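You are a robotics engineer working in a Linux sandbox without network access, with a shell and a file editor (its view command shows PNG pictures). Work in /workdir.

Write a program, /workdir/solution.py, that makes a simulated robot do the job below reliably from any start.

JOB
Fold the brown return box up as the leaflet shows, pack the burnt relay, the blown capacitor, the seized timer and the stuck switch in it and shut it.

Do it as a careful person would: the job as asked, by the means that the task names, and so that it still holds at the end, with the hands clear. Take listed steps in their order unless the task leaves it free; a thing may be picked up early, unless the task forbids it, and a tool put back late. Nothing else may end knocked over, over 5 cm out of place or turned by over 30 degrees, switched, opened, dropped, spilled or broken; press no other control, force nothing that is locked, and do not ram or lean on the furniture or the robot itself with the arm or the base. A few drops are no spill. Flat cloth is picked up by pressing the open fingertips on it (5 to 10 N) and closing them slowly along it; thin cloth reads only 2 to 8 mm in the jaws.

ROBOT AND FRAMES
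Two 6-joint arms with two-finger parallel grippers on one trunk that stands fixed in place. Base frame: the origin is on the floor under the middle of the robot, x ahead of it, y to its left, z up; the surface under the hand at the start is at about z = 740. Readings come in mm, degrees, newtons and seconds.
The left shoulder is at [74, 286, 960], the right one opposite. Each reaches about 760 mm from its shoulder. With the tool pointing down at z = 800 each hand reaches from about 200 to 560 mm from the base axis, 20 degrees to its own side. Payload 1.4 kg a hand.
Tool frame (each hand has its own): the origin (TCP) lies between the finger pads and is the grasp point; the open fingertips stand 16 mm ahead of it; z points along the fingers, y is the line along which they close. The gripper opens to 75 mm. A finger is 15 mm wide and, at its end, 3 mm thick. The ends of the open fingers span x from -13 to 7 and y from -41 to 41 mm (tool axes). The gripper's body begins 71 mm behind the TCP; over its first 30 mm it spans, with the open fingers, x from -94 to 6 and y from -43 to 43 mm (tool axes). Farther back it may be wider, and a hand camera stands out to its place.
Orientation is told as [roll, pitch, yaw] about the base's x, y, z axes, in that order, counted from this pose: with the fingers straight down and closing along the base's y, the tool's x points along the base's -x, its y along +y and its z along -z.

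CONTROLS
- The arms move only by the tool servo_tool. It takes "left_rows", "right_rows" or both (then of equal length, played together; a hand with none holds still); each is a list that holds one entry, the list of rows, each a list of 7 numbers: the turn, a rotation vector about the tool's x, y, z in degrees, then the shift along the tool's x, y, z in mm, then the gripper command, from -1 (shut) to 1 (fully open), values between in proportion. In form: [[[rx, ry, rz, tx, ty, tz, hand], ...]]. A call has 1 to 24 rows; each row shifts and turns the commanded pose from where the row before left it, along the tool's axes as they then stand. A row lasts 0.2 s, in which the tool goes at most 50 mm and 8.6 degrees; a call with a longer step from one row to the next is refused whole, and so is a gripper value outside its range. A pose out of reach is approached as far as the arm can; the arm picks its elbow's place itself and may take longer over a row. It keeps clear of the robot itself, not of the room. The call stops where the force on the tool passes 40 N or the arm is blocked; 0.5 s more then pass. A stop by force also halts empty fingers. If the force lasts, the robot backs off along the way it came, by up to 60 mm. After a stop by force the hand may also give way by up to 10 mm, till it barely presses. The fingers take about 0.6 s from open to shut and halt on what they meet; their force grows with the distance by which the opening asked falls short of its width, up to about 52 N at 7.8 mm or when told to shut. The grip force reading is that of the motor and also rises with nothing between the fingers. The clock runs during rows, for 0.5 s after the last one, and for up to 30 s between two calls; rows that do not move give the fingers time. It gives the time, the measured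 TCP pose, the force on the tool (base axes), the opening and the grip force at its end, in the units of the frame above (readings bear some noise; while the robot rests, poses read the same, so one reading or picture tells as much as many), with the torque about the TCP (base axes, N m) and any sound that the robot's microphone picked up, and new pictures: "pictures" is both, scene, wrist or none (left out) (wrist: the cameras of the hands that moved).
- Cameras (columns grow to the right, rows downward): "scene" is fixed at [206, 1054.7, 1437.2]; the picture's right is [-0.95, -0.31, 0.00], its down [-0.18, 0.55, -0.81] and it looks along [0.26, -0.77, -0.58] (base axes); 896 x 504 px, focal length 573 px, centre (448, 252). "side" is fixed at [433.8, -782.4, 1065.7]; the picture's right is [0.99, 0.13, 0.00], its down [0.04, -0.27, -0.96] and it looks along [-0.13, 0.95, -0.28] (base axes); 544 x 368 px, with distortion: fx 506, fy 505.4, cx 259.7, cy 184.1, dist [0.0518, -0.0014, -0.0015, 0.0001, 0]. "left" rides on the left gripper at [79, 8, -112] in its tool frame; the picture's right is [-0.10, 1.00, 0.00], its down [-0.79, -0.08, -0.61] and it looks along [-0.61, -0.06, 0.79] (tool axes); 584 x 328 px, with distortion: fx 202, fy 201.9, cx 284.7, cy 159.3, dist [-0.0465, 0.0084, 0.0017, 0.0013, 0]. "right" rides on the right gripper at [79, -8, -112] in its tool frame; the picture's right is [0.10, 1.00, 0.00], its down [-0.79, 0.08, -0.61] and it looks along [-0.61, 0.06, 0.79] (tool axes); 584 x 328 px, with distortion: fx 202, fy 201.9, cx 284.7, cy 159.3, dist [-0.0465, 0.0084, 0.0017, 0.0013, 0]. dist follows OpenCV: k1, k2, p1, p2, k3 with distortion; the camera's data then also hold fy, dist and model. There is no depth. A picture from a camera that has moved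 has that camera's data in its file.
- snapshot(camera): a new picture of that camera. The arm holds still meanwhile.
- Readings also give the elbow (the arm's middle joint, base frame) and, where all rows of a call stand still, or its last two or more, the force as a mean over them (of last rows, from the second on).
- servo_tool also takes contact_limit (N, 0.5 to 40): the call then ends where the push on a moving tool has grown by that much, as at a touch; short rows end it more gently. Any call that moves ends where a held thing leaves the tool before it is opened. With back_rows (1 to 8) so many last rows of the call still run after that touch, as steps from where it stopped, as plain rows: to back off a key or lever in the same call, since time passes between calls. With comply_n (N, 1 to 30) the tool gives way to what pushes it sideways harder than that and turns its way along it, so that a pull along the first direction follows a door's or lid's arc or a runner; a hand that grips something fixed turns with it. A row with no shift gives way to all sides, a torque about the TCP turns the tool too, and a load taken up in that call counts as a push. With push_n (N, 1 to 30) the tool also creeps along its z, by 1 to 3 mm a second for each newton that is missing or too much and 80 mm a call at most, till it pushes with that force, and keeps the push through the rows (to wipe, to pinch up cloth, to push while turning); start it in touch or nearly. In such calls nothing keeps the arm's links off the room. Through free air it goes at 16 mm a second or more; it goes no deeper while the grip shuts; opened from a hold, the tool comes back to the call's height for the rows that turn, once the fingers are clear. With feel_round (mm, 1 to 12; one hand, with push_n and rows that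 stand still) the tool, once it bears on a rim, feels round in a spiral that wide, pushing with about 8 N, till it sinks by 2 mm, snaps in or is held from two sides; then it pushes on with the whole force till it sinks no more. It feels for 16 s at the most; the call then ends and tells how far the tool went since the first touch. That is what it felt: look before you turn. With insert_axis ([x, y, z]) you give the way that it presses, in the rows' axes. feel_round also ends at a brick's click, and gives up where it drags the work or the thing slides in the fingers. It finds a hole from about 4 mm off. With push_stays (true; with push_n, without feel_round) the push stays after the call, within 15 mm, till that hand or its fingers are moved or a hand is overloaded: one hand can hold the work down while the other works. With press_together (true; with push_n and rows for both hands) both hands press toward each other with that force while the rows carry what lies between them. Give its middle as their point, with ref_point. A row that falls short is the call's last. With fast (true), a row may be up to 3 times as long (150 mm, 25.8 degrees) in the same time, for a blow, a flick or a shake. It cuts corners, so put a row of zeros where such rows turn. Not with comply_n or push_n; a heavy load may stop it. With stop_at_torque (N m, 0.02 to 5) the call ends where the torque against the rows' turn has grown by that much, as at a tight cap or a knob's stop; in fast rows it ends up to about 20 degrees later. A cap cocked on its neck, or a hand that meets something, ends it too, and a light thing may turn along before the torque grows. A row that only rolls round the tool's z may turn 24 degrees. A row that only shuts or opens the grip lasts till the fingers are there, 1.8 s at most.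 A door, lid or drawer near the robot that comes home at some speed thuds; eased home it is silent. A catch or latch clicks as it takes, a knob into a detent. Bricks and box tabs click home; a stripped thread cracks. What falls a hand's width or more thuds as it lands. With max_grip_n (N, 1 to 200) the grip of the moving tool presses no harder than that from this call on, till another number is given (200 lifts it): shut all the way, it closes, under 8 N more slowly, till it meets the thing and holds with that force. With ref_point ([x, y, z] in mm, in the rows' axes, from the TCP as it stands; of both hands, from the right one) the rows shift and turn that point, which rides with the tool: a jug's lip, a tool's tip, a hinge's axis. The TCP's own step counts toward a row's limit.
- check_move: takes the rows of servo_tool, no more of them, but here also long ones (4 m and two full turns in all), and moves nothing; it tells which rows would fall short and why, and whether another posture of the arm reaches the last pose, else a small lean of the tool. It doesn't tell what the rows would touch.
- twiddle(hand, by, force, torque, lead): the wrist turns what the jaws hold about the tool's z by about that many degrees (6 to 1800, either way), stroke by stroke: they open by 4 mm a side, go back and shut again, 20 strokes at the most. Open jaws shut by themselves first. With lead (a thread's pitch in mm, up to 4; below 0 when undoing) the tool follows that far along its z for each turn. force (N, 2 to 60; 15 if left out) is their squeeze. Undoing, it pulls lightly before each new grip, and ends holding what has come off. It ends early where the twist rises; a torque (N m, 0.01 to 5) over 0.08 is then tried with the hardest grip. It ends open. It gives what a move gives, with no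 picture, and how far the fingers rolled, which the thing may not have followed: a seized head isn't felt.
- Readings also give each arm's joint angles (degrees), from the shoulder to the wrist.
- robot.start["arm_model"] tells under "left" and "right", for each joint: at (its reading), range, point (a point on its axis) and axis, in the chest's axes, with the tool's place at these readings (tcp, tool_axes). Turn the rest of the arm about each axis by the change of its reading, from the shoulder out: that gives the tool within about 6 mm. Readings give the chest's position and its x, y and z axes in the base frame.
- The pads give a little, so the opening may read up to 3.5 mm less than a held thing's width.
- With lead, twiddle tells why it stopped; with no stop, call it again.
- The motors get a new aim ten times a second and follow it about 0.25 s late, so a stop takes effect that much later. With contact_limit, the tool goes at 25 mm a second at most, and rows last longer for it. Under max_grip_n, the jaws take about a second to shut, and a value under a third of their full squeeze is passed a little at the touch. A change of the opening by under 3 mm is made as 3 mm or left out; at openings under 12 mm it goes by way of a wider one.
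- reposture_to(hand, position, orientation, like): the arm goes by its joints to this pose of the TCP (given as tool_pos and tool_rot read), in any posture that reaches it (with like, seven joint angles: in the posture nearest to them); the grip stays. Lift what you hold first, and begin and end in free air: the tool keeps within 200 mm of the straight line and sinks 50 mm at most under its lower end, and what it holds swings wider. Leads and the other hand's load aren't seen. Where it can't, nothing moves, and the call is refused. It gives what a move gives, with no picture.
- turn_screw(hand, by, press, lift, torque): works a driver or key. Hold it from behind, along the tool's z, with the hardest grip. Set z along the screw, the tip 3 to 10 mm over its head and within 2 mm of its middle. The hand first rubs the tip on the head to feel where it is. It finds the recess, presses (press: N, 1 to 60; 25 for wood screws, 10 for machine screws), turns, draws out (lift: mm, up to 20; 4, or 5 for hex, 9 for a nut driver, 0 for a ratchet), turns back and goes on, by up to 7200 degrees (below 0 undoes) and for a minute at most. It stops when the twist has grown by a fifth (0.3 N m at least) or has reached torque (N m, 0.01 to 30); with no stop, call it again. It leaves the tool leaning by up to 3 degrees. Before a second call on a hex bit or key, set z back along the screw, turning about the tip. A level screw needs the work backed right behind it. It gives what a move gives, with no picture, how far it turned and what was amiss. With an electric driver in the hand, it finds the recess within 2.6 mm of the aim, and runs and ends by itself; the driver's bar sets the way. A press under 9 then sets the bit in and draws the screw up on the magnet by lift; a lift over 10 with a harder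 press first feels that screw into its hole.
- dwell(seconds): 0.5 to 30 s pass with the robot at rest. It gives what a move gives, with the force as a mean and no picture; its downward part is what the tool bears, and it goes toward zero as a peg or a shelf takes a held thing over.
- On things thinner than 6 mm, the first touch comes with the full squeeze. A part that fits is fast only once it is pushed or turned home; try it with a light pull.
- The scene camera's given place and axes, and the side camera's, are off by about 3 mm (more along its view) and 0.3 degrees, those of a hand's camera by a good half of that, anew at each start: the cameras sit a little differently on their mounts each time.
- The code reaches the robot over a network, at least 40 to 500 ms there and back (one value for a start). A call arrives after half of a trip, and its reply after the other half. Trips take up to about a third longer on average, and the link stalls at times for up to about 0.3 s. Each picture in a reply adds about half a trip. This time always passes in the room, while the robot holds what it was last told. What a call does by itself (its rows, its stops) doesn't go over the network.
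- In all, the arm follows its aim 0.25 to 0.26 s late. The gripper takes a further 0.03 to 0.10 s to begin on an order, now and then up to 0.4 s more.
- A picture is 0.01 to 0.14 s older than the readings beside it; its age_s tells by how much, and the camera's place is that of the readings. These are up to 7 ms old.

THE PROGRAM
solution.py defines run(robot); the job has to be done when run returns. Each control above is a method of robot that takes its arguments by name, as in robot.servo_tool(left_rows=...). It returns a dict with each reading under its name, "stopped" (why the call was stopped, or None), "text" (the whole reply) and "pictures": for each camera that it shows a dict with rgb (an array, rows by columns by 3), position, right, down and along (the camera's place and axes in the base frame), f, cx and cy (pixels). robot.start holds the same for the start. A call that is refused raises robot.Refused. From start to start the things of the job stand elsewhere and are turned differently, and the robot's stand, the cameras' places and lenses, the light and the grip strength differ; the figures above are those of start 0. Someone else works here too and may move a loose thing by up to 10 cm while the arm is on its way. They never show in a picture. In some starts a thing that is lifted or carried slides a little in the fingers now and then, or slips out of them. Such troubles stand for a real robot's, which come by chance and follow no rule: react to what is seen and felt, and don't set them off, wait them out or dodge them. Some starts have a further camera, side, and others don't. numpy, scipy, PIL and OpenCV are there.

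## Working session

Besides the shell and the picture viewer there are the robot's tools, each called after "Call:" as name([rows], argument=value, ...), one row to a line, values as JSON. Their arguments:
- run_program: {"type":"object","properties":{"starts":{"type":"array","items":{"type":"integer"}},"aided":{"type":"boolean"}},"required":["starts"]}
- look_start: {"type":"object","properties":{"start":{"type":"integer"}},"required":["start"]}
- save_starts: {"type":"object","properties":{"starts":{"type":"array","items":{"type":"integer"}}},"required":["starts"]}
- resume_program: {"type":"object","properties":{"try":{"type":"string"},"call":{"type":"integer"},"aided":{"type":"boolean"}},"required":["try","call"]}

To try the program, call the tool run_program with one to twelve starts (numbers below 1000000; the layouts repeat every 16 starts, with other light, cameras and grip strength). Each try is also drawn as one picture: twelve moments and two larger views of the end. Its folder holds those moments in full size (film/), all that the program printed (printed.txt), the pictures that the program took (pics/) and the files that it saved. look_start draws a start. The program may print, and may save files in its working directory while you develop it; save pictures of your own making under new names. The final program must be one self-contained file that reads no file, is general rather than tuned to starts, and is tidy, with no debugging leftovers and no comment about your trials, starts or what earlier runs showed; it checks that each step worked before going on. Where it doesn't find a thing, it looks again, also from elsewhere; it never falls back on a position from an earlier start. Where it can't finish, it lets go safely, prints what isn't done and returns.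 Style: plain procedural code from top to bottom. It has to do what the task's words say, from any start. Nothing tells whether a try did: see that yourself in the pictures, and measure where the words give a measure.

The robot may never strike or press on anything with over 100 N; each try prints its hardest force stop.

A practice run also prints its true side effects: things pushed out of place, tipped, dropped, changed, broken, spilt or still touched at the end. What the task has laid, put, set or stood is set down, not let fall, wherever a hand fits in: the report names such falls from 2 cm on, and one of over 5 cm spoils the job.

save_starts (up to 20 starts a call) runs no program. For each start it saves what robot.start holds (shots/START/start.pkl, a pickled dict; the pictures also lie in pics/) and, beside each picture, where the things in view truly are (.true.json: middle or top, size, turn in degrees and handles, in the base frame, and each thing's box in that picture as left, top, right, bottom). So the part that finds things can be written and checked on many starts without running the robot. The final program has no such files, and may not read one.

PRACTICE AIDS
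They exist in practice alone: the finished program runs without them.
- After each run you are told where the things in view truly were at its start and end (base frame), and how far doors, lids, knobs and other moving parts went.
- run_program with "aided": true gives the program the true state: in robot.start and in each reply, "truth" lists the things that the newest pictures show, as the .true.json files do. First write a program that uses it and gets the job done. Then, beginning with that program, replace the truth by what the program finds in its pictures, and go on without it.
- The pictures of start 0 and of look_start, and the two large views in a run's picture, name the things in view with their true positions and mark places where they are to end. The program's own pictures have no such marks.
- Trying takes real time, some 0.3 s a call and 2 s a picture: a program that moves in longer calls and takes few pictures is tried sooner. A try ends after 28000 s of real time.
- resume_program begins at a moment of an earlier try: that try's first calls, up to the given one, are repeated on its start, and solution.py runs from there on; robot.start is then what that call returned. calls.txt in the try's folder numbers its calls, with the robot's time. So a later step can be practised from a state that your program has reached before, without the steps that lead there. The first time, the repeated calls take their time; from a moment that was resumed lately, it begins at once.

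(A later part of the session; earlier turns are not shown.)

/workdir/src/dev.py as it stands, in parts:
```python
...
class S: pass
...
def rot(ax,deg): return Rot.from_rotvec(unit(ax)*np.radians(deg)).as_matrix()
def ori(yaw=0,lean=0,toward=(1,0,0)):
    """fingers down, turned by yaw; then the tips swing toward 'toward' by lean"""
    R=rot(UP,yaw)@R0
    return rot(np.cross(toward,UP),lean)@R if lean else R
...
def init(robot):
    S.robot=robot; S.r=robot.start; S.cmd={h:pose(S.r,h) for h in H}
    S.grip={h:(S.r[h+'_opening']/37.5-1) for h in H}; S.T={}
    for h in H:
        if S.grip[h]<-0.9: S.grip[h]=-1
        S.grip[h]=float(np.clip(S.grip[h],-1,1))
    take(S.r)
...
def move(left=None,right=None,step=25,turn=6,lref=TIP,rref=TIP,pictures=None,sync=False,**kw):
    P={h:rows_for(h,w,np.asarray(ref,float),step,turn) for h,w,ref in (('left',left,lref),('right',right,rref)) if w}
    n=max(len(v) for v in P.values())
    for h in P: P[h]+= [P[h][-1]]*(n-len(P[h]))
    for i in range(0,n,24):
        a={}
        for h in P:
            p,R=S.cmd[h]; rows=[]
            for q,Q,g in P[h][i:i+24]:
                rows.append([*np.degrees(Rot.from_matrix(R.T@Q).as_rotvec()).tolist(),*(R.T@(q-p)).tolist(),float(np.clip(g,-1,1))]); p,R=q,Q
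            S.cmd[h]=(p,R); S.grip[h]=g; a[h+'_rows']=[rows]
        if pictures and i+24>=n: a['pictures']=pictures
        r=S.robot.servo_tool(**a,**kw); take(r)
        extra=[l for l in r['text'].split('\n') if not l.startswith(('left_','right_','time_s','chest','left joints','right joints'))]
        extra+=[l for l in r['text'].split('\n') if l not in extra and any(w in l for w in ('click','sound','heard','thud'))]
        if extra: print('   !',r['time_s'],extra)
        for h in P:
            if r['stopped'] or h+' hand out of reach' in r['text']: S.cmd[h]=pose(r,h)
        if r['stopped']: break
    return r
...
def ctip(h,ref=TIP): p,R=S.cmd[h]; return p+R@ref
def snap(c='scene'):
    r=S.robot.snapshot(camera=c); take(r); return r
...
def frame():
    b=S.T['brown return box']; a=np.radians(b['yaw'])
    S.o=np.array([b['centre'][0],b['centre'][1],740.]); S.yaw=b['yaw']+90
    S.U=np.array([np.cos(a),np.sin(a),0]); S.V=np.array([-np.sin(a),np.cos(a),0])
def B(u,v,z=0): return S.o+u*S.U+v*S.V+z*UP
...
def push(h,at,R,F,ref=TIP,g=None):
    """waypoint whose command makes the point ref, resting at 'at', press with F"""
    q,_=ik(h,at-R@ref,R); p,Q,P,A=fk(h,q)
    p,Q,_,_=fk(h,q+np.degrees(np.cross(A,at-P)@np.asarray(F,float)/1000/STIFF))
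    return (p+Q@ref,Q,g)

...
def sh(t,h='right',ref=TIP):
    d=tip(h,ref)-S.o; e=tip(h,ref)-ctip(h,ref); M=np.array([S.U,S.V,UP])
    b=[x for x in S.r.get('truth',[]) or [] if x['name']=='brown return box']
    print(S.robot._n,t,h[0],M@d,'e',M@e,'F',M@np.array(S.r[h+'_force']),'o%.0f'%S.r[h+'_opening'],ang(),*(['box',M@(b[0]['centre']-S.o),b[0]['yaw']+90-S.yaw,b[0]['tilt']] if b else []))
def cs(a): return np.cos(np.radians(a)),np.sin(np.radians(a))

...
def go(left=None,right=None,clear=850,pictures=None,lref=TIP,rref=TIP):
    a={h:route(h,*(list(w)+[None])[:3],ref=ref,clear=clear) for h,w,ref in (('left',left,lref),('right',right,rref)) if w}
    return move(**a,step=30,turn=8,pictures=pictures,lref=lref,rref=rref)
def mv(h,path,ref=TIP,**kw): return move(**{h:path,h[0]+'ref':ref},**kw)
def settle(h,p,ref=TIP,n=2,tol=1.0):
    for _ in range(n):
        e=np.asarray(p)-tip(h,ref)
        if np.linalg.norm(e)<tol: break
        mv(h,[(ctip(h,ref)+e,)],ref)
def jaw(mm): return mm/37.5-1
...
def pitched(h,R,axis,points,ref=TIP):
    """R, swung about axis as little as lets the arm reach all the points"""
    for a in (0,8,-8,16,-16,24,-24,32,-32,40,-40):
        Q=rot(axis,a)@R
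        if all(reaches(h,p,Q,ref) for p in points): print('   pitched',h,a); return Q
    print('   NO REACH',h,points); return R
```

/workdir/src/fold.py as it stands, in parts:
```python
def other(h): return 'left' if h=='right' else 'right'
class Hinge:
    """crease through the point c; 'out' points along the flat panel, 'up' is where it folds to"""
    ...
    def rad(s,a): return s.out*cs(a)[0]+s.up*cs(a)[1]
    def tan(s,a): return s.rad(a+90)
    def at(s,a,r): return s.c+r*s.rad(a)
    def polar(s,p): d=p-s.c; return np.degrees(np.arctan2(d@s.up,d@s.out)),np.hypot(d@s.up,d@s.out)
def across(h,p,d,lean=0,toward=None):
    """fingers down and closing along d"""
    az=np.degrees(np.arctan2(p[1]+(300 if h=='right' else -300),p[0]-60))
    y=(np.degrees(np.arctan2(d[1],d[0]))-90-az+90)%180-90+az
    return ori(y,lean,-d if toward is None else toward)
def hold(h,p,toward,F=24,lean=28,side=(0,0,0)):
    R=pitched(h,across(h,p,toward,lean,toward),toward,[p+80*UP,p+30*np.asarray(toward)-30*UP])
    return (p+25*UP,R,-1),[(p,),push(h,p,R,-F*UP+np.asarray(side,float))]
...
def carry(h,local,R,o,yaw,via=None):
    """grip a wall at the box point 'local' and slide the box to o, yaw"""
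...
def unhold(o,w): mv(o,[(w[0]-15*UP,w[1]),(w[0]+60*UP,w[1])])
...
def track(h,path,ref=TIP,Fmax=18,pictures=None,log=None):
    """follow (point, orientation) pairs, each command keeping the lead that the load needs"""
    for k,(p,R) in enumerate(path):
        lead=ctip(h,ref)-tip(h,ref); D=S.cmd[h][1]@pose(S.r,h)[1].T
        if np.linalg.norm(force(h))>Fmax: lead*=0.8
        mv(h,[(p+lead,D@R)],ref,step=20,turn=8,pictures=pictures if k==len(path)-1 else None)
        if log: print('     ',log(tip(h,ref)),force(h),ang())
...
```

```bash
cd /workdir; sed -i "s/if extra: print('   !',r\['time_s'\],extra)/extra=[l for l in extra if not l.startswith('stops so far')]\n        if extra: print('   !',r['time_s'],extra)/" src/dev.py
cat >> src/fold.py <<'EOF'
def flapfold(h,K,L,holdat,peak=170,a0=0,r=26):
    o=other(h)
    def RR(lean): return across(h,K.at(0,L),K.out,lean)
    P=pitched(h,RR(30),K.out,[K.at(0,L+30)+30*UP,K.at(170,L+20)])@RR(30).T
    def lean(a): return np.interp(a,[20,70],[50,30])
    def pt(a):
        l=lean(a); return K.at(a,L+3)+(L+3-r)*K.rad(284-l) if a<104-l else K.at(a,r)-3*K.tan(a)
    w,path=hold(o,holdat,K.out,side=3*K.out); w=(w[0]+30*UP,)+w[1:]; R=P@RR(50)
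    go(**{h:(K.at(0,L+25)+20*UP,R,-1),o:w},clear=830)
    mv(h,[push(h,K.at(0,L+20),R,-3*UP)],step=8); sh('down',h)
    mv(h,[push(h,K.at(0,r-4),R,-3*UP-2*K.out)],step=8,pictures='wrist'); sh('under',h)
    mv(o,path,step=10); sh('held',o)
    def path(A): return [(pt(a),P@RR(lean(a))) for a in A]
    log=lambda p:np.array(K.polar(p))
    track(h,path(range(45,101,15)),pictures='wrist'); sh('90',h)
    track(h,path([*range(110,peak-6,15),peak]),pictures='wrist'); R=P@RR(30); sh('peak',h)
    if peak>165: mv(h,[push(h,K.at(170,r),R,-22*UP)],step=6,pictures='wrist'); sh('press',h)
    mv(h,[(K.at(a,L-10),R) for a in range(peak-10,int(peak*0.45),-20)]+[(K.at(peak*0.45,L+30),),(K.at(peak*0.45,L+30)+50*UP,)],step=10,pictures='wrist'); sh('free',h)
    unhold(o,w)
def lidpt(u,a,r,off=0):
    """point of the lid, r from its crease, with back wall and lid turned by a in all"""
    b=min(a,90); c=B(u,81.5,1.5)+49*(S.V*cs(b)[0]+UP*cs(b)[1])
    return c+r*(S.V*cs(a)[0]+UP*cs(a)[1])+off*(S.V*cs(a-90)[0]+UP*cs(a-90)[1])
def shut():
    h='right'; g=B(-91.5,-40,33); Rg=rot(S.U,35)@across('left',g,S.U)
    R=pitched(h,across(h,B(87,220),S.U,50),S.U,[B(120,220,40)]); R1=across(h,B(87,80),S.U,50); R2=across(h,B(87,0),S.U,20)
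    go(left=(g-40*Rg[:,2],Rg,jaw(40)),right=(B(115,220,25),R,-1),clear=840); mv('left',[(g,)],step=12); settle('left',g,n=1)
    mv('left',[(ctip('left'),None,-1,1)],max_grip_n=30); print('grip',S.r['left_opening'])
    mv(h,[push(h,B(110,220,1),R,-3*UP),push(h,B(62,220,1),R,-3*UP-2*S.U)],step=8,pictures='both'); sh('under',h)
    mv(h,[(lidpt(55,a,90+a/3,10),R if a<40 else R1) for a in range(15,91,15)],step=15,pictures='both'); sh('90',h)
    mv(h,[(lidpt(50,a,120,6),R1) for a in (105,120,135)],step=15,pictures='both'); sh('135',h)
    mv('left',[(ctip('left'),None,jaw(25),1),(ctip('left')-70*Rg[:,2],),(ctip('left')-70*Rg[:,2]-80*S.U,)],step=15); sh('left off',h)
    for a,u in ((150,35),(160,20),(170,5),(180,0)):
        mv(h,[(lidpt(u,a,125,2),R2)],step=8,pictures='both'); sh(str(a),h)
    for F in (8,18):
        mv(h,[push(h,lidpt(0,180,135,2),R2,-F*UP)],step=6,pictures='both'); sh('press',h)
    for z in (2,12,30,80): mv(h,[(lidpt(0,180,135,z),R2)],step=6,pictures='scene'); sh('off',h)
EOF
cat > src/e10.py <<'EOF'
def run(robot):
    init(robot); snap(); frame()
    for h,s in (('right',1),('left',-1)):
        c=np.array(S.T[h+' lid wing']['pivot'],float); c[2]=741.5; print(c,B(s*86.7,207))
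        flapfold(h,Hinge(c+10*S.V,s*S.U),42.3,B(-s*35,175,3)); snap(); sh('done'); frame()
    go(left=((330,250,880),ori(0),-1))
    carry('right',(91.5,20,28),across('right',B(91.5,20,28),S.U),np.array([400,-20,740.]),0); frame(); print(S.o,S.yaw)
    shut()
EOF
cat src/dev.py src/fold.py src/e10.py > solution.py; tail -1 runs/037_start8/calls.txt
```

```text
323 682.9 s snapshot
```

Call:
resume_program(try="037_start8", call=323, aided=true)

```text
start 8: the program ran to its end; ended at 807 s after 63 calls; force stops 0; side effects: none; picture: runs/038_start8/film.png
truly, at the start (base frame, mm): brown return box middle [312.0, 97.0, 741.0], turned -94.0 degrees; burnt relay middle [457.0, -112.0, 750.0], turned 40.0 degrees; brown return box inside top [314.0, 97.0, 743.0], turned -94.0 degrees; blown capacitor middle [372.0, -146.0, 750.0], turned 150.0 degrees; seized timer middle [378.0, -219.0, 751.0], turned -89.0 degrees; stuck switch middle [259.0, -134.0, 750.0], turned 139.0 degrees; brown return box left side middle [321.0, 213.0, 741.0], turned to 0.0 degrees (shut 90.0, open 0.0); brown return box back wall middle [418.0, 89.0, 741.0], turned to -0.0 degrees (shut 90.0, open 0.0); brown return box front wall middle [206.0, 106.0, 741.0], turned to -0.0 degrees (shut 90.0, open 0.0); brown return box right side middle [303.0, -18.0, 741.0], turned to 0.0 degrees (shut 90.0, open 0.0); brown return box wall top middle [178.0, 108.0, 741.0], turned to -0.0 degrees (shut 90.0, open 0.0); brown return box left back ear middle [426.0, 205.0, 741.0], turned to 0.0 degrees (shut 90.0, open 0.0); brown return box left front ear middle [214.0, 221.0, 741.0], turned to -0.0 degrees (shut 90.0, open 0.0); brown return box inner wall middle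 [151.0, 110.0, 741.0], turned to -0.0 degrees (shut 90.0, open 0.0); brown return box right back ear middle [409.0, -26.0, 741.0], turned to 0.0 degrees (shut 90.0, open 0.0); brown return box right front ear middle [196.0, -10.0, 741.0], turned to -0.0 degrees (shut 90.0, open 0.0)
truly, at the end (base frame, mm): brown return box middle [400.0, -21.0, 741.0], turned -96.0 degrees; burnt relay middle [304.0, -444.0, 750.0], turned -35.0 degrees; brown return box inside top [402.0, -21.0, 743.0], turned -96.0 degrees; blown capacitor middle [381.0, -445.0, 750.0], turned 145.0 degrees; seized timer middle [469.0, -452.0, 751.0], turned 148.0 degrees; stuck switch middle [295.0, -361.0, 750.0], turned 153.0 degrees; brown return box wall top middle [322.0, -13.0, 791.0], turned to 87.3 degrees (shut 90.0, open 0.0); brown return box inner wall middle [326.0, -13.0, 767.0], turned to 91.8 degrees (shut 90.0, open 0.0); brown return box front wall middle [319.0, -13.0, 766.0], turned to 89.4 degrees (shut 90.0, open 0.0); brown return box left side middle [410.0, 69.0, 766.0], turned to 91.6 degrees (shut 90.0, open 0.0); brown return box right side middle [391.0, -112.0, 766.0], turned to 91.1 degrees (shut 90.0, open 0.0); brown return box right back ear middle [479.0, -95.0, 765.0], turned to 74.3 degrees (shut 90.0, open 0.0); brown return box left back ear middle [487.0, 33.0, 765.0], turned to 86.3 degrees (shut 90.0, open 0.0); brown return box back wall middle [506.0, -33.0, 742.0], turned to 0.0 degrees (shut 90.0, open 0.0); brown return box lid middle [606.0, -43.0, 748.0], turned to 4.6 degrees (shut 90.0, open 0.0); brown return box right lid wing middle [598.0, -149.0, 748.0], turned to 0.1 degrees (shut 90.0, open 0.0)
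truly, parts that move: brown return box left side turns from 90 (shut) to 0 (open) degrees: 0 at the start, 0 to 91.6 on the way, 91.6 at the end; brown return box back wall turns from 90 (shut) to 0 (open) degrees: -0 at the start, -0.3 to 16 on the way, 0 at the end; brown return box front wall turns from 90 (shut) to 0 (open) degrees: -0 at the start, -0 to 89.4 on the way, 89.4 at the end; brown return box right side turns from 90 (shut) to 0 (open) degrees: 0 at the start, 0 to 91.1 on the way, 91.1 at the end; brown return box wall top turns from 90 (shut) to 0 (open) degrees: -0 at the start, -0 to 87.3 on the way, 87.3 at the end; brown return box left back ear turns from 90 (shut) to 0 (open) degrees: 0 at the start, 0 to 87.1 on the way, 86.3 at the end; brown return box left front ear turns from 90 (shut) to 0 (open) degrees: -0 at the start, -0 to 89.6 on the way, 89.6 at the end; brown return box inner wall turns from 90 (shut) to 0 (open) degrees: -0 at the start, -0 to 91.8 on the way, 91.8 at the end
2] F [-0.4 -1.1 -1.4] o0 RBe=74 LBe=87 RS=89 LS=90 IW=92 LID=4 FL=100 box [ 7. -9.  9.] -3.0 4
38 done r [ 34.9 175.6 119.6] e [-0.1  0.6  1.6] F [ 0.4 -1.4 -1.6] o0 RBe=74 LBe=87 RS=89 LS=90 WT=87 LID=6 FL=100 box [ -0. -15.   1.] -7.0 0
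grip 2.3 24.1
[403. -22. 740.] -3.0
   pitched right 24
grip 2.3
51 under r [ 57.8 219.3   7.7] e [-0.1 11.5 23.5] F [ 1.  -1.9  1.9] o0 RBe=74 LBe=86 LS=92 FW=89 WT=87 IW=92 FL=100 box [-1.  -0.1  2. ] -1.0 0
   ! 780.6 ['right hand out of reach, approached as far as the arm can: row 10 (row 10: the arm is stretched; short by 4.0 mm and 2.0 degrees)']
52 90 r [ 54.8 207.5  89.8] e [0. 0. 0.] F [ 0.9 -2.7 -0.2] o0 RBe=74 LBe=86 LS=92 FW=89 WT=87 IW=92 LID=4 FL=100 box [ 0.1 -1.   2. ] -2.0 0
53 135 r [ 50.8   2.3 141.6] e [0.8 1.4 2. ] F [ 0.4  2.9 -0.2] o0 RBe=74 LBe=86 RS=91 LS=92 FW=89 WT=87 IW=92 LID=4 box [ 0.1 -1.   2. ] -2.0 0
54 left off r [ 50.3   1.2 141.1] e [0.3 0.3 1.5] F [-0.3  1.5  0.3] o0 RBe=74 LBe=86 RS=91 LS=92 FW=89 WT=87 IW=92 LID=4 box [ 0.1 -1.   1. ] -2.0 0
55 150 r [ 35.5 -25.9 117.3] e [ 0.5 -0.1  2.6] F [ 1.6 -3.2 -0.6] o0 RBe=74 LBe=86 RS=91 LS=92 FW=89 WT=87 IW=92 LID=4 box [ 0.1 -1.   1. ] -2.0 0
56 160 r [ 19.2 -34.2 100.4] e [-0.8  1.1  5.3] F [0.8 0.  0.8] o0 RBe=74 LBe=86 RS=91 LS=92 FW=89 WT=87 IW=92 LID=4 box [ 0.1 -1.   1. ] -2.0 0
57 170 r [  4.1 -39.6  79.9] e [-0.9  1.6  5.7] F [0.8 0.9 0.4] o0 RBe=74 LBe=86 RS=91 LS=92 FW=89 WT=87 IW=92 LID=4 box [ 0.1 -1.   1. ] -2.0 0
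58 180 r [ -1.4 -42.   58.9] e [-1.4  1.5  6.4] F [0. 1. 1.] o0 RBe=74 LBe=86 RS=91 LS=92 FW=89 WT=87 IW=92 LID=4 box [ 0.1 -1.   1. ] -2.0 0
59 press r [ 17.8 -61.1  33.8] e [-1.6  1.   4.3] F [1.4 0.1 1.2] o0 RBe=74 LBe=86 RS=91 LS=92 FW=89 WT=87 IW=92 LID=4 box [ 0.1 -1.   1. ] -2.0 0
60 press r [ 41.8 -73.6   9.1] e [-3.5  1.   5.4] F [ 1.   0.9 -0.4] o0 RBe=74 LBe=86 RS=91 LS=92 FW=89 WT=87 IW=92 LID=4 box [ 0.1 -2.   1. ] -3.0 0
61 off r [  1.9 -55.1  50.2] e [ 1.9 -1.6 -2.3] F [-0.2 -0.7 -0.4] o0 RBe=74 LBe=86 RS=91 LS=92 FW=89 WT=87 IW=92 LID=5 box [-0.8 -3.   1. ] -3.0 0
62 off r [  1.6 -54.1  60.4] e [ 1.6 -0.6 -2.1] F [-0.1  1.2 -0.7] o0 RBe=74 LBe=86 RS=91 LS=92 FW=89 WT=87 IW=92 LID=5 box [-0.8 -3.   1. ] -3.0 0
63 off r [  1.1 -54.1  78.6] e [ 1.1 -0.6 -1.9] F [ 0.3 -0.1 -1.3] o0 RBe=74 LBe=86 RS=91 LS=92 FW=89 WT=87 IW=92 LID=5 box [-0.8 -3.   1. ] -3.0 0
64 off r [  1.1 -53.4 128. ] e [ 1.1  0.1 -2.5] F [ 0.6 -0.7 -0.6] o0 RBe=74 LBe=86 RS=91 LS=92 FW=89 WT=87 IW=92 LID=5 box [-0.8 -3.   1. ] -3.0 0
```

```bash
cd /workdir; cut -c1-170 runs/038_start8/printed.txt | head -32
```

```text
[ 516.  -111.   741.5] [ 516.7 -110.4  740. ]
   pitched right 0
   pitched left 8
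4 down r [153.9 215.7   0.5] e [-1.2  2.8 14. ] F [ 0.9 -3.6  3.1] o0 RBe=74 LBe=87 RS=89 LS=90 WT=87 LID=6 FL=100 box [0. 0. 1.] 0.0 0
5 under r [117.  221.1   1.7] e [ 9.6 10.2 12.1] F [5.1 2.5 4.2] o0 RBe=74 LBe=87 RS=89 LS=90 IW=92 LID=6 FL=100 box [-0.8 -2.1  1. ] 1.0 0
6 held l [-35.8 174.3   1.8] e [43.2 65.6 93.3] F [-2.2  1.  22.6] o0 RBe=74 LBe=87 RS=89 LS=90 IW=92 LID=3 RW=13 FL=100 box [-6.3 -8.6  9. ] 2.0 3
10 90 r [ 90.6 218.2  30.3] e [-1.   2.2  8.3] F [ 1.6 -2.1  0.5] o0 RBe=74 LBe=87 RS=89 LS=90 IW=92 LID=3 FL=100 box [-6.3 -8.6  9. ] 2.0 3
15 peak r [ 63.5 217.1   7.8] e [-0.4  2.2  9.2] F [ 1.9 -5.4  1.3] o0 RBe=74 LBe=87 RS=89 LS=90 IW=92 LID=3 FL=100 box [-6.3 -8.6  9. ] 2.0 3
16 press r [ 66.9 216.2  -1.3] e [-48.   41.8  86. ] F [-0.3  1.7 18.3] o0 RBe=74 LBe=87 RS=89 LS=90 IW=92 LID=3 FL=100 box [-6.3 -8.6  9. ] 2.0 3
18 free r [104.3 215.8 123.2] e [ 0.  -0.6  1.4] F [ 0.6 -4.9 -1.4] o0 RBe=74 LBe=87 RS=89 LS=90 IW=92 LID=3 FL=100 box [-6.3 -8.6  9. ] 2.0 3
20 done r [104.1 216.1 124.1] e [-0.1 -0.3  2.3] F [ 0.6 -0.8 -0.1] o0 RBe=74 LBe=87 RS=89 LS=90 WT=87 LID=6 FL=100 box [ -0.8 -14.1   1. ] 5.0 0
[510.   83.  741.5] [511.   82.7 740. ]
   pitched left -8
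   pitched right 0
22 down l [-154.6  215.1    5.8] e [ 0.1  3.6 19.2] F [-2.1 -1.2  5.3] o0 RBe=74 LBe=87 RS=89 LS=90 WT=87 LID=6 FL=100 box [0. 0. 1.] 0.0 0
23 under l [-115.5  220.4    5.9] e [-8.8 11.4 16.3] F [-1.9 -2.   0.9] o0 RBe=74 LBe=87 RS=89 LS=90 WT=87 LID=6 FL=100 box [ 2. -2.  1.] -1.0 0
24 held r [ 36.8 174.5  -0.6] e [-41.1  42.6  84.6] F [ 2.8 -0.9 21.1] o0 RBe=74 LBe=87 RS=89 LS=90 IW=92 LID=4 LW=10 FL=100 box [ 7. -9.  9.] -3.0 4
28 90 l [-89.8 217.1  29.6] e [-0.8  1.6  4.6] F [-0.1  3.7 -0.5] o0 RBe=74 LBe=87 RS=89 LS=90 IW=92 LID=4 FL=100 box [ 7. -9.  9.] -3.0 4
33 peak l [-62.2 216.6   9.2] e [-0.1  1.2  8.1] F [-0.  -1.5  1.1] o0 RBe=74 LBe=87 RS=89 LS=90 IW=92 LID=4 FL=100 box [ 7. -9.  9.] -3.0 4
34 press l [-67.3 215.3   1.3] e [49.4 60.3 87.7] F [-0.  -0.2 18.9] o0 RBe=74 LBe=87 RS=89 LS=90 IW=92 LID=4 FL=100 box [ 7. -9.  9.] -3.0 4
36 free l [-103.5  216.2  121.6] e [ 0.4  0.2 -0.2] F [-0.4 -1.1 -1.4] o0 RBe=74 LBe=87 RS=89 LS=90 IW=92 LID=4 FL=100 box [ 7. -9.  9.] -3.0 4
38 done r [ 34.9 175.6 119.6] e [-0.1  0.6  1.6] F [ 0.4 -1.4 -1.6] o0 RBe=74 LBe=87 RS=89 LS=90 WT=87 LID=6 FL=100 box [ -0. -15.   1.] -7.0 0
grip 2.3 24.1
[403. -22. 740.] -3.0
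   pitched right 24
grip 2.3
51 under r [ 57.8 219.3   7.7] e [-0.1 11.5 23.5] F [ 1.  -1.9  1.9] o0 RBe=74 LBe=86 LS=92 FW=89 WT=87 IW=92 FL=100 box [-1.  -0.1  2. ] -1.0 0
   ! 780.6 ['right hand out of reach, approached as far as the arm can: row 10 (row 10: the arm is stretched; short by 4.0 mm and 2.0 degrees)']
52 90 r [ 54.8 207.5  89.8] e [0. 0. 0.] F [ 0.9 -2.7 -0.2] o0 RBe=74 LBe=86 LS=92 FW=89 WT=87 IW=92 LID=4 FL=100 box [ 0.1 -1.   2. ] -2.0 0
53 135 r [ 50.8   2.3 141.6] e [0.8 1.4 2. ] F [ 0.4  2.9 -0.2] o0 RBe=74 LBe=86 RS=91 LS=92 FW=89 WT=87 IW=92 LID=4 box [ 0.1 -1.   2. ] -2.0 0
54 left off r [ 50.3   1.2 141.1] e [0.3 0.3 1.5] F [-0.3  1.5  0.3] o0 RBe=74 LBe=86 RS=91 LS=92 FW=89 WT=87 IW=92 LID=4 box [ 0.1 -1.   1. ] -2.0 0
55 150 r [ 35.5 -25.9 117.3] e [ 0.5 -0.1  2.6] F [ 1.6 -3.2 -0.6] o0 RBe=74 LBe=86 RS=91 LS=92 FW=89 WT=87 IW=92 LID=4 box [ 0.1 -1.   1. ] -2.0 0
```

```bash
cd /workdir; cat >> src/fold.py <<'EOF'
def kink(h,s,peak=35,lean0=None):
    p=B(s*91.5,20,28); c=B(0,81.5,0); R=rot(S.U,lean0 or peak/2)@across(h,p,S.U)
    go(**{h:(p-40*R[:,2],R,jaw(40))},clear=830); mv(h,[(p,)],step=12); settle(h,p,n=1)
    mv(h,[(ctip(h),None,-1,1)],max_grip_n=45); print('grip',S.r[h+'_opening'],S.r[h+'_finger_force'])
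    e=ctip(h)-p
    def w(a): Q=rot(S.U,-a); return (c+Q@(p-c)+e,Q@R)
    mv(h,[w(a) for a in np.linspace(0,peak,5)[1:]],step=20,turn=8,pictures='wrist'); sh('kinked',h)
    mv(h,[w(a) for a in np.linspace(peak,0,5)[1:]],step=20,turn=8)
    mv(h,[(ctip(h),None,jaw(30),1),(ctip(h)-50*R[:,2],)],pictures='scene'); sh('rest',h)
def flapfold(h,K,L,holdat,peak=170,a0=0,r=26):
    o=other(h)
    def RR(lean): return across(h,K.at(0,L),K.out,lean)
    P=pitched(h,RR(30),K.out,[K.at(0,L+30)+30*UP,K.at(170,L+20)])@RR(30).T
    def lean(a): return np.interp(a,[20,70],[50,30])
    def pt(a):
        l=lean(a); return K.at(a,L+3)+(L+3-r)*K.rad(284-l) if a<104-l else K.at(a,r)-3*K.tan(a)
    w,hp=hold(o,holdat,K.out); w=(w[0]+45*UP,)+w[1:]; R=P@RR(50)
    go(**{h:(K.at(0,L+25)+20*UP,R,-1),o:w},clear=850)
    track(h,[(K.at(0,L+15)+4*UP,R),(K.at(0,L-5)+3*UP,R),(K.at(0,20)+3*UP,R)],pictures='wrist'); sh('under',h)
    track(o,[(holdat+z*UP,w[1]) for z in (40,25,12,4,0,-2)],pictures='wrist'); sh('down',o)
    mv(o,hp[1:],step=15,pictures='wrist'); sh('held',o)
    def path(A): return [(pt(a),P@RR(lean(a))) for a in A]
    track(h,path(range(40,101,15)),pictures='wrist'); sh('90',h)
    track(h,path([*range(110,peak-6,15),peak]),pictures='wrist'); R=P@RR(30); sh('peak',h)
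    if peak>165: mv(h,[push(h,K.at(170,r),R,-15*UP)],step=12,pictures='wrist'); sh('press',h)
    mv(h,[(K.at(a,L-10),R) for a in range(peak-10,int(peak*0.45),-20)]+[(K.at(peak*0.45,L+30),),(K.at(peak*0.45,L+30)+50*UP,)],step=15,pictures='wrist'); sh('free',h)
    mv(o,[(holdat-6*UP,w[1]),(holdat+90*UP,w[1])],step=15)
def shut():
    h='right'; g=B(-91.5,-40,33); Rg=rot(S.U,35)@across('left',g,S.U)
    R=pitched(h,across(h,B(87,220),S.U,50),S.U,[B(125,220,40),lidpt(55,45,110),lidpt(55,90,130)]); R2=across(h,B(87,0),S.U,20)
    go(left=(g-40*Rg[:,2],Rg,jaw(40)),right=(B(115,220,25),R,-1),clear=860); mv('left',[(g,)],step=12); settle('left',g,n=1)
    mv('left',[(ctip('left'),None,-1,1)],max_grip_n=30); print('grip',S.r['left_opening'])
    track(h,[(B(100,220,6),R),(B(80,220,5),R),(B(62,220,5),R)],pictures='both'); sh('under',h)
    mv(h,[(lidpt(55,a,90+a/3,14),R) for a in range(30,91,15)],step=15,pictures='both'); sh('90',h)
    mv(h,[(lidpt(50,a,120,6),R) for a in (105,120,135)],step=15,pictures='both'); sh('135',h)
    mv('left',[(ctip('left'),None,jaw(25),1),(ctip('left')-70*Rg[:,2],),(ctip('left')-70*Rg[:,2]-80*S.U,)],step=15); sh('left off',h)
    for a,u in ((150,35),(160,20),(170,5),(180,0)):
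        track(h,[(lidpt(u,a,125,2),R2)],pictures='both'); sh(str(a),h)
    for F in (8,18):
        mv(h,[push(h,lidpt(0,180,135,2),R2,-F*UP)],step=10,pictures='both'); sh('press',h)
    for z in (2,12,30,80): mv(h,[(lidpt(0,180,135,z),R2)],step=10,pictures='scene'); sh('off',h)
EOF
cat > src/e10.py <<'EOF'
def run(robot):
    init(robot); snap(); frame()
    go(left=((330,250,880),ori(0),-1))
    kink('right',1,66,42); frame()
    for h,s in (('right',1),('left',-1)):
        c=np.array(S.T[h+' lid wing']['pivot'],float); c[2]=741.5; c=c+(210-(c-S.o)@S.V)*S.V; print(c,B(s*86.7,210))
        flapfold(h,Hinge(c,s*S.U),42.3,B(-s*35,205,3)); snap(); sh('done'); frame()
        if S.T[h+' lid wing']['now']<70: return
    go(left=((330,250,880),ori(0),-1))
    carry('right',(91.5,20,28),across('right',B(91.5,20,28),S.U),np.array([390,-20,740.]),0); frame(); print(S.o,S.yaw)
    shut()
EOF
cat src/dev.py src/fold.py src/e10.py > solution.py
```

```text
(no output)
```

Call:
resume_program(try="037_start8", call=323, aided=true)

```text
start 8: the program ran to its end; ended at 734 s after 34 calls; force stops 0; side effects: none; picture: runs/039_start8/film.png
truly, at the start (base frame, mm): brown return box middle [312.0, 97.0, 741.0], turned -94.0 degrees; burnt relay middle [457.0, -112.0, 750.0], turned 40.0 degrees; brown return box inside top [314.0, 97.0, 743.0], turned -94.0 degrees; blown capacitor middle [372.0, -146.0, 750.0], turned 150.0 degrees; seized timer middle [378.0, -219.0, 751.0], turned -89.0 degrees; stuck switch middle [259.0, -134.0, 750.0], turned 139.0 degrees; brown return box left side middle [321.0, 213.0, 741.0], turned to 0.0 degrees (shut 90.0, open 0.0); brown return box back wall middle [418.0, 89.0, 741.0], turned to -0.0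 degrees (shut 90.0, open 0.0); brown return box front wall middle [206.0, 106.0, 741.0], turned to -0.0 degrees (shut 90.0, open 0.0); brown return box right side middle [303.0, -18.0, 741.0], turned to 0.0 degrees (shut 90.0, open 0.0); brown return box wall top middle [178.0, 108.0, 741.0], turned to -0.0 degrees (shut 90.0, open 0.0); brown return box left back ear middle [426.0, 205.0, 741.0], turned to 0.0 degrees (shut 90.0, open 0.0); brown return box left front ear middle [214.0, 221.0, 741.0], turned to -0.0 degrees (shut 90.0, open 0.0); brown return box inner wall middle [151.0, 110.0, 741.0], turned to -0.0 degrees (shut 90.0, open 0.0); brown return box right back ear middle [409.0, -26.0, 741.0], turned to 0.0 degrees (shut 90.0, open 0.0); brown return box right front ear middle [196.0, -10.0, 741.0], turned to -0.0 degrees (shut 90.0, open 0.0)
truly, at the end (base frame, mm): brown return box middle [314.0, -1.0, 741.0], turned -92.0 degrees; burnt relay middle [304.0, -444.0, 750.0], turned -35.0 degrees; brown return box inside top [316.0, -1.0, 743.0], turned -92.0 degrees; blown capacitor middle [381.0, -445.0, 750.0], turned 145.0 degrees; seized timer middle [469.0, -452.0, 751.0], turned 148.0 degrees; stuck switch middle [295.0, -361.0, 750.0], turned 153.0 degrees; brown return box lid middle [521.0, -8.0, 750.0], turned to 5.8 degrees (shut 90.0, open 0.0); brown return box lid flap middle [591.0, -10.0, 777.0], turned to 100.4 degrees (shut 90.0, open 0.0); brown return box right lid wing middle [521.0, -114.0, 750.0], turned to 0.5 degrees (shut 90.0, open 0.0); brown return box left lid wing middle [527.0, 98.0, 750.0], turned to 1.5 degrees (shut 90.0, open 0.0); brown return box back wall middle [421.0, -5.0, 742.0], turned to 0.2 degrees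 (shut 90.0, open 0.0); brown return box left back ear middle [396.0, 60.0, 766.0], turned to 86.6 degrees (shut 90.0, open 0.0); brown return box right back ear middle [398.0, -69.0, 766.0], turned to 74.5 degrees (shut 90.0, open 0.0); brown return box right side middle [312.0, -93.0, 766.0], turned to 89.1 degrees (shut 90.0, open 0.0); brown return box left side middle [317.0, 90.0, 766.0], turned to 90.5 degrees (shut 90.0, open 0.0); brown return box wall top middle [236.0, 1.0, 791.0], turned to 87.3 degrees (shut 90.0, open 0.0)
truly, parts that move: brown return box left side turns from 90 (shut) to 0 (open) degrees: 0 at the start, 0 to 90.5 on the way, 90.5 at the end; brown return box back wall turns from 90 (shut) to 0 (open) degrees: -0 at the start, -0 to 0.2 on the way, 0.2 at the end; brown return box front wall turns from 90 (shut) to 0 (open) degrees: -0 at the start, -0 to 89.4 on the way, 89.4 at the end; brown return box right side turns from 90 (shut) to 0 (open) degrees: 0 at the start, 0 to 89.1 on the way, 89.1 at the end; brown return box wall top turns from 90 (shut) to 0 (open) degrees: -0 at the start, -0 to 87.3 on the way, 87.3 at the end; brown return box left back ear turns from 90 (shut) to 0 (open) degrees: 0 at the start, 0 to 86.6 on the way, 86.6 at the end; brown return box left front ear turns from 90 (shut) to 0 (open) degrees: -0 at the start, -0 to -0 on the way, -0 at the end; brown return box inner wall turns from 90 (shut) to 0 (open) degrees: -0 at the start, -0 to 91.8 on the way, 91.8 at the end
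   ! 688.5 ["right hand out of reach, approached as far as the arm can: row 10 (row 10: the arm would meet the robot's body; short by 11.0 mm and 0.0 degrees)"]
   ! 689.3 ["right hand out of reach, approached as far as the arm can: row 1 (row 1: the arm would meet the robot's body; short by 11.0 mm and 0.0 degrees)"]
   ! 690.1 ["right hand out of reach, approached as far as the arm can: row 1 (row 1: the arm would meet the robot's body; short by 22.0 mm and 0.0 degrees)"]
grip 0.3 0.0
   ! 694.9 ['right hand out of reach, approached as far as the arm can: row 12 (row 12: joint 4 at its end (1 is at the shoulder); short by 3.0 mm and 2.0 degrees)']
8 kinked r [ 89.2  53.3 130.4] e [0. 0. 0.] F [ 2.3 -4.2 -1.1] o0 RFe=90 RBe=74 LBe=87 RS=89 LS=90 FW=89 WT=87 IW=92 box [0. 0. 1.] 0.0 0
10 rest r [ 90.6 -39.5 123.4] e [ 1.7 -0.8 -2.9] F [-0.8  1.1 -1.3] o30 RFe=90 RBe=74 LBe=87 RS=89 LS=90 FW=89 WT=87 IW=92 box [0. 0. 1.] 0.0 0
[ 519.6 -111.3  741.5] [ 519.6 -110.7  740. ]
   pitched right 0
   pitched left 16
14 under r [107.5 211.4   3. ] e [ 2.4 -0.1 -2. ] F [ 1.6  4.  -0.1] o0 RBe=74 LBe=87 RS=89 LS=90 WT=87 LID=7 FL=100 box [-3.7 -3.3  1. ] 4.0 0
20 down l [-33.7 206.8   7.9] e [ 5.1  8.9 25.5] F [-0.9  0.2  5.3] o0 RBe=74 LBe=87 RS=89 LS=90 IW=92 LID=4 RW=5 FL=100 box [-4.7 -3.4 13. ] 3.0 4
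21 held l [-38.3 203.5   0.1] e [ 61.3  91.1 104.1] F [-0.3 -2.9 22.4] o0 RBe=74 LBe=87 RS=89 LS=90 IW=92 LID=4 RW=12 FL=100 box [-3.7 -3.3 11. ] 3.0 4
26 90 r [ 85.7 210.7  30.7] e [ 1.6 -0.   1.5] F [ 0.6 -2.8  0.7] o0 RBe=74 LBe=87 RS=89 LS=90 IW=92 LID=4 FL=100 box [-3.7 -3.3 11. ] 3.0 4
31 peak r [ 62.9 210.8   8.7] e [ 2.1 -0.8  0.2] F [ 0.5 -3.1  0. ] o0 RBe=74 LBe=87 RS=89 LS=90 IW=92 LID=4 FL=100 box [-3.7 -3.3 11. ] 3.0 4
32 press r [ 67. 210.  -0.] e [-30.   26.5  58.6] F [ 1.5 -2.2 13.4] o0 RBe=74 LBe=87 RS=89 LS=90 IW=92 LID=4 FL=100 box [-3.7 -3.3 11. ] 3.0 4
33 free r [106.2 207.4 113.3] e [ 2.  -2.6 -8.5] F [ 0.4 -3.  -0.6] o0 RBe=74 LBe=87 RS=89 LS=90 IW=92 LID=4 FL=100 box [-3.7 -3.3 11. ] 3.0 4
35 done r [106.3 207.6 113.5] e [ 2.1 -2.4 -8.3] F [-0.1  0.1  0.2] o0 RBe=74 LBe=87 RS=89 LS=90 WT=87 LID=6 FL=100 box [-4.6 -4.4  1. ] 3.0 0
```

```bash
cd /workdir; cut -c1-170 runs/039_start8/printed.txt | head -32
```

```text
   ! 688.5 ["right hand out of reach, approached as far as the arm can: row 10 (row 10: the arm would meet the robot's body; short by 11.0 mm and 0.0 degrees)"]
   ! 689.3 ["right hand out of reach, approached as far as the arm can: row 1 (row 1: the arm would meet the robot's body; short by 11.0 mm and 0.0 degrees)"]
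   ! 690.1 ["right hand out of reach, approached as far as the arm can: row 1 (row 1: the arm would meet the robot's body; short by 22.0 mm and 0.0 degrees)"]
grip 0.3 0.0
   ! 694.9 ['right hand out of reach, approached as far as the arm can: row 12 (row 12: joint 4 at its end (1 is at the shoulder); short by 3.0 mm and 2.0 degrees)']
8 kinked r [ 89.2  53.3 130.4] e [0. 0. 0.] F [ 2.3 -4.2 -1.1] o0 RFe=90 RBe=74 LBe=87 RS=89 LS=90 FW=89 WT=87 IW=92 box [0. 0. 1.] 0.0 0
10 rest r [ 90.6 -39.5 123.4] e [ 1.7 -0.8 -2.9] F [-0.8  1.1 -1.3] o30 RFe=90 RBe=74 LBe=87 RS=89 LS=90 FW=89 WT=87 IW=92 box [0. 0. 1.] 0.0 0
[ 519.6 -111.3  741.5] [ 519.6 -110.7  740. ]
   pitched right 0
   pitched left 16
14 under r [107.5 211.4   3. ] e [ 2.4 -0.1 -2. ] F [ 1.6  4.  -0.1] o0 RBe=74 LBe=87 RS=89 LS=90 WT=87 LID=7 FL=100 box [-3.7 -3.3  1. ] 4.0 0
20 down l [-33.7 206.8   7.9] e [ 5.1  8.9 25.5] F [-0.9  0.2  5.3] o0 RBe=74 LBe=87 RS=89 LS=90 IW=92 LID=4 RW=5 FL=100 box [-4.7 -3.4 13. ] 3.0 4
21 held l [-38.3 203.5   0.1] e [ 61.3  91.1 104.1] F [-0.3 -2.9 22.4] o0 RBe=74 LBe=87 RS=89 LS=90 IW=92 LID=4 RW=12 FL=100 box [-3.7 -3.3 11. ] 3.0 4
26 90 r [ 85.7 210.7  30.7] e [ 1.6 -0.   1.5] F [ 0.6 -2.8  0.7] o0 RBe=74 LBe=87 RS=89 LS=90 IW=92 LID=4 FL=100 box [-3.7 -3.3 11. ] 3.0 4
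31 peak r [ 62.9 210.8   8.7] e [ 2.1 -0.8  0.2] F [ 0.5 -3.1  0. ] o0 RBe=74 LBe=87 RS=89 LS=90 IW=92 LID=4 FL=100 box [-3.7 -3.3 11. ] 3.0 4
32 press r [ 67. 210.  -0.] e [-30.   26.5  58.6] F [ 1.5 -2.2 13.4] o0 RBe=74 LBe=87 RS=89 LS=90 IW=92 LID=4 FL=100 box [-3.7 -3.3 11. ] 3.0 4
33 free r [106.2 207.4 113.3] e [ 2.  -2.6 -8.5] F [ 0.4 -3.  -0.6] o0 RBe=74 LBe=87 RS=89 LS=90 IW=92 LID=4 FL=100 box [-3.7 -3.3 11. ] 3.0 4
35 done r [106.3 207.6 113.5] e [ 2.1 -2.4 -8.3] F [-0.1  0.1  0.2] o0 RBe=74 LBe=87 RS=89 LS=90 WT=87 LID=6 FL=100 box [-4.6 -4.4  1. ] 3.0 0
```

```bash
cd /workdir; python3 - <<'EOF'
s=open('src/fold.py').read()
i=s.rindex('def flapfold'); j=s.rindex('def shut')
new='''def flapfold(h,find,L,holdat,peak=170,r=26):
    o=other(h); K=find()
    def RR(lean): return across(h,K.at(0,L),K.out,lean)
    P=pitched(h,RR(30),K.out,[K.at(0,L+30)+30*UP,K.at(170,L+20)])@RR(30).T
    def lean(a): return np.interp(a,[20,70],[50,30])
    def pt(a):
        l=lean(a); return K.at(a,L+1)+(L+1-r)*np.interp(a,[15,45],[0.7,1])*K.rad(284-l) if a<104-l else K.at(a,r)-3*K.tan(a)
    w,hp=hold(o,holdat,K.out); w=(w[0]+20*UP,)+w[1:]; R=P@RR(50)
    go(**{h:(K.at(0,L+25)+20*UP,R,-1),o:w},clear=830)
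    track(h,[(K.at(0,L+10)+3*UP,R),(K.at(0,L-10)+2*UP,R)]); sh('under',h)
    track(o,[(holdat+z*UP,w[1]) for z in (20,6,-2)])
    mv(o,hp[1:],step=25,pictures='wrist'); sh('held',o); K=find()
    def path(A): return [(pt(a),P@RR(lean(a))) for a in A]
    track(h,path((24,34,45)),pictures='wrist'); sh('45',h)
    track(h,path([*range(60,peak-6,16),peak]),pictures='wrist'); R=P@RR(30); sh('peak',h)
    if peak>165: mv(h,[push(h,K.at(170,r),R,-12*UP)],step=12)
    mv(h,[(K.at(a,L-10),R) for a in range(peak-10,int(peak*0.45),-20)]+[(K.at(peak*0.45,L+30),),(K.at(peak*0.45,L+30)+50*UP,)],step=15)
    mv(o,[(holdat-6*UP,w[1]),(holdat+90*UP,w[1])],step=25)
'''
open('src/fold.py','w').write(s[:i]+new+s[j:])
s=open('src/dev.py').read()
s=s.replace("print(S.robot._n,t,h[0],","print(S.robot._n,'%.0f/%.0f'%(time.time()-S.t0,S.r['time_s']),t,h[0],").replace("S.robot=robot;","S.t0=time.time(); S.robot=robot;")
open('src/dev.py','w').write(s)
EOF
cat > src/e10.py <<'EOF'
def run(robot):
    init(robot); snap(); frame(); sh('start')
    for h,s in (('right',1),('left',-1)):
        def find():
            frame(); c=np.array(S.T[h+' lid wing']['pivot'],float); c[2]=741.5; c=c+(210-(c-S.o)@S.V)*S.V
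            return Hinge(c,s*S.U)
        flapfold(h,find,42.3,B(-s*35,205,3)); snap(); sh('done'); frame()
        if S.T[h+' lid wing']['now']<70: return
    go(left=((330,250,880),ori(0),-1))
    carry('right',(91.5,20,28),across('right',B(91.5,20,28),S.U),np.array([390,-20,740.]),0); frame(); print(S.o,S.yaw)
    shut()
EOF
python3 - <<'EOF'
s=open('/workdir/src/fold.py').read()
s=s.replace("""    track(h,[(B(100,220,6),R),(B(80,220,5),R),(B(62,220,5),R)],pictures='both'); sh('under',h)
""","""    c=ctip('left'); mv('left',[(c+45*UP,)],step=15)
    track(h,[(B(90,220,8),R),(B(58,220,6),R)],pictures='scene'); sh('under',h); mv('left',[(c,)],step=15)
""").replace("track(h,[(lidpt(u,a,125,2),R2)],pictures='both')","track(h,[(lidpt(u,a,125,2),R2)],pictures='scene')").replace("-F*UP)],step=10,pictures='both'); sh('press',h)","-F*UP)],step=10,pictures='scene'); sh('press',h)")
open('/workdir/src/fold.py','w').write(s)
EOF
cat src/dev.py src/fold.py src/e10.py > solution.py
```

```text
(no output)
```

Call:
resume_program(try="037_start8", call=323, aided=true)

```text
start 8: the program ran to its end; ended at 710 s after 23 calls; force stops 0; side effects: none; picture: runs/040_start8/film.png
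truly, at the start (base frame, mm): brown return box middle [312.0, 97.0, 741.0], turned -94.0 degrees; burnt relay middle [457.0, -112.0, 750.0], turned 40.0 degrees; brown return box inside top [314.0, 97.0, 743.0], turned -94.0 degrees; blown capacitor middle [372.0, -146.0, 750.0], turned 150.0 degrees; seized timer middle [378.0, -219.0, 751.0], turned -89.0 degrees; stuck switch middle [259.0, -134.0, 750.0], turned 139.0 degrees; brown return box left side middle [321.0, 213.0, 741.0], turned to 0.0 degrees (shut 90.0, open 0.0); brown return box back wall middle [418.0, 89.0, 741.0], turned to -0.0 degrees (shut 90.0, open 0.0); brown return box front wall middle [206.0, 106.0, 741.0], turned to -0.0 degrees (shut 90.0, open 0.0); brown return box right side middle [303.0, -18.0, 741.0], turned to 0.0 degrees (shut 90.0, open 0.0); brown return box wall top middle [178.0, 108.0, 741.0], turned to -0.0 degrees (shut 90.0, open 0.0); brown return box left back ear middle [426.0, 205.0, 741.0], turned to 0.0 degrees (shut 90.0, open 0.0); brown return box left front ear middle [214.0, 221.0, 741.0], turned to -0.0 degrees (shut 90.0, open 0.0); brown return box inner wall middle [151.0, 110.0, 741.0], turned to -0.0 degrees (shut 90.0, open 0.0); brown return box right back ear middle [409.0, -26.0, 741.0], turned to 0.0 degrees (shut 90.0, open 0.0); brown return box right front ear middle [196.0, -10.0, 741.0], turned to -0.0 degrees (shut 90.0, open 0.0)
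truly, at the end (base frame, mm): brown return box middle [330.0, 97.0, 741.0], turned -102.0 degrees; burnt relay middle [304.0, -444.0, 750.0], turned -35.0 degrees; brown return box inside top [331.0, 97.0, 743.0], turned -102.0 degrees; blown capacitor middle [381.0, -445.0, 750.0], turned 145.0 degrees; seized timer middle [469.0, -452.0, 751.0], turned 148.0 degrees; stuck switch middle [295.0, -361.0, 750.0], turned 153.0 degrees; brown return box lid middle [532.0, 55.0, 750.0], turned to 6.0 degrees (shut 90.0, open 0.0); brown return box lid flap middle [601.0, 41.0, 777.0], turned to 100.4 degrees (shut 90.0, open 0.0); brown return box right lid wing middle [514.0, -49.0, 751.0], turned to 1.4 degrees (shut 90.0, open 0.0); brown return box back wall middle [434.0, 76.0, 742.0], turned to 0.2 degrees (shut 90.0, open 0.0); brown return box right back ear middle [400.0, 16.0, 766.0], turned to 74.4 degrees (shut 90.0, open 0.0); brown return box left lid wing middle [557.0, 158.0, 751.0], turned to 1.4 degrees (shut 90.0, open 0.0); brown return box left back ear middle [421.0, 143.0, 766.0], turned to 86.6 degrees (shut 90.0, open 0.0); brown return box right side middle [311.0, 7.0, 766.0], turned to 89.1 degrees (shut 90.0, open 0.0); brown return box left side middle [348.0, 186.0, 766.0], turned to 90.5 degrees (shut 90.0, open 0.0); brown return box wall top middle [253.0, 113.0, 791.0], turned to 87.3 degrees (shut 90.0, open 0.0)
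truly, parts that move: brown return box left side turns from 90 (shut) to 0 (open) degrees: 0 at the start, 0 to 90.5 on the way, 90.5 at the end; brown return box back wall turns from 90 (shut) to 0 (open) degrees: -0 at the start, -0 to 0.2 on the way, 0.2 at the end; brown return box front wall turns from 90 (shut) to 0 (open) degrees: -0 at the start, -0 to -0 on the way, -0 at the end; brown return box right side turns from 90 (shut) to 0 (open) degrees: 0 at the start, 0 to 89.1 on the way, 89.1 at the end; brown return box wall top turns from 90 (shut) to 0 (open) degrees: -0 at the start, -0 to 87.3 on the way, 87.3 at the end; brown return box left back ear turns from 90 (shut) to 0 (open) degrees: 0 at the start, 0 to 86.6 on the way, 86.6 at the end; brown return box left front ear turns from 90 (shut) to 0 (open) degrees: -0 at the start, -0 to -0 on the way, -0 at the end; brown return box inner wall turns from 90 (shut) to 0 (open) degrees: -0 at the start, -0 to 91.8 on the way, 91.8 at the end
2 2/683 start r [ 27.1 180.  116.7] e [0. 0. 0.] F [ 0.5 -0.9 -0.8] o0 RBe=74 LBe=87 RS=89 LS=90 WT=87 LID=6 FL=100 box [0. 0. 1.] 0.0 0
   pitched right 0
   pitched left 16
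5 19/688 under r [118.7 210.    3.2] e [-1.2  2.3  7. ] F [ 0.3  2.5 -1.2] o0 RBe=74 LBe=87 RS=89 LS=90 IW=92 LID=6 FL=100 box [-1.8 -2.2  1. ] 1.0 0
   ! 692.6 ['stopped in row 6 (left hand): the arm was blocked (hand on something outside); the commanded pose is now the measured one']
9 47/693 held l [-33.7 208.4   7.5] e [0. 0. 0.] F [-1.1  1.4  3.9] o0 RBe=74 LBe=87 RS=89 LS=90 IW=92 LID=4 RW=5 FL=100 box [-2.9 -1.3 12. ] 1.0 4
12 64/695 45 r [119.3 212.5  11.1] e [ 25.    4.3 -15.9] F [ 5.2  1.  -2.1] o0 RBe=74 LBe=87 RS=89 LS=90 IW=92 LID=4 LW=2 RW=7 FL=100 box [-5.1  1.6 14. ] 0.0 5
20 109/702 peak r [ 49.7 206.6  14.6] e [ 22.2   0.7 -10.3] F [ 4.1 -1.9 -1.3] o0 RBe=74 LBe=87 RS=89 LS=90 IW=92 LID=3 LW=2 RW=6 FL=100 box [-96.   11.3  12. ] -6.0 4
24 153/710 done r [104.9 210.  120.4] e [ 0.2  0.  -1.4] F [-0.1 -0.7 -0.3] o0 RBe=74 LBe=87 RS=89 LS=90 WT=87 LID=6 FL=100 box [-100.7    6.     1. ] -8.0 0
```

```bash
cd /workdir; cut -c1-170 runs/040_start8/printed.txt | head -22
```

```text
2 2/683 start r [ 27.1 180.  116.7] e [0. 0. 0.] F [ 0.5 -0.9 -0.8] o0 RBe=74 LBe=87 RS=89 LS=90 WT=87 LID=6 FL=100 box [0. 0. 1.] 0.0 0
   pitched right 0
   pitched left 16
5 19/688 under r [118.7 210.    3.2] e [-1.2  2.3  7. ] F [ 0.3  2.5 -1.2] o0 RBe=74 LBe=87 RS=89 LS=90 IW=92 LID=6 FL=100 box [-1.8 -2.2  1. ] 1.0 0
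   ! 692.6 ['stopped in row 6 (left hand): the arm was blocked (hand on something outside); the commanded pose is now the measured one']
9 47/693 held l [-33.7 208.4   7.5] e [0. 0. 0.] F [-1.1  1.4  3.9] o0 RBe=74 LBe=87 RS=89 LS=90 IW=92 LID=4 RW=5 FL=100 box [-2.9 -1.3 12. ] 1.0 4
12 64/695 45 r [119.3 212.5  11.1] e [ 25.    4.3 -15.9] F [ 5.2  1.  -2.1] o0 RBe=74 LBe=87 RS=89 LS=90 IW=92 LID=4 LW=2 RW=7 FL=100 box [-5.1  1.6 14. ] 0.0 5
20 109/702 peak r [ 49.7 206.6  14.6] e [ 22.2   0.7 -10.3] F [ 4.1 -1.9 -1.3] o0 RBe=74 LBe=87 RS=89 LS=90 IW=92 LID=3 LW=2 RW=6 FL=100 box [-96.   11.3  12. ] -6.0 4
24 153/710 done r [104.9 210.  120.4] e [ 0.2  0.  -1.4] F [-0.1 -0.7 -0.3] o0 RBe=74 LBe=87 RS=89 LS=90 WT=87 LID=6 FL=100 box [-100.7    6.     1. ] -8.0 0
```

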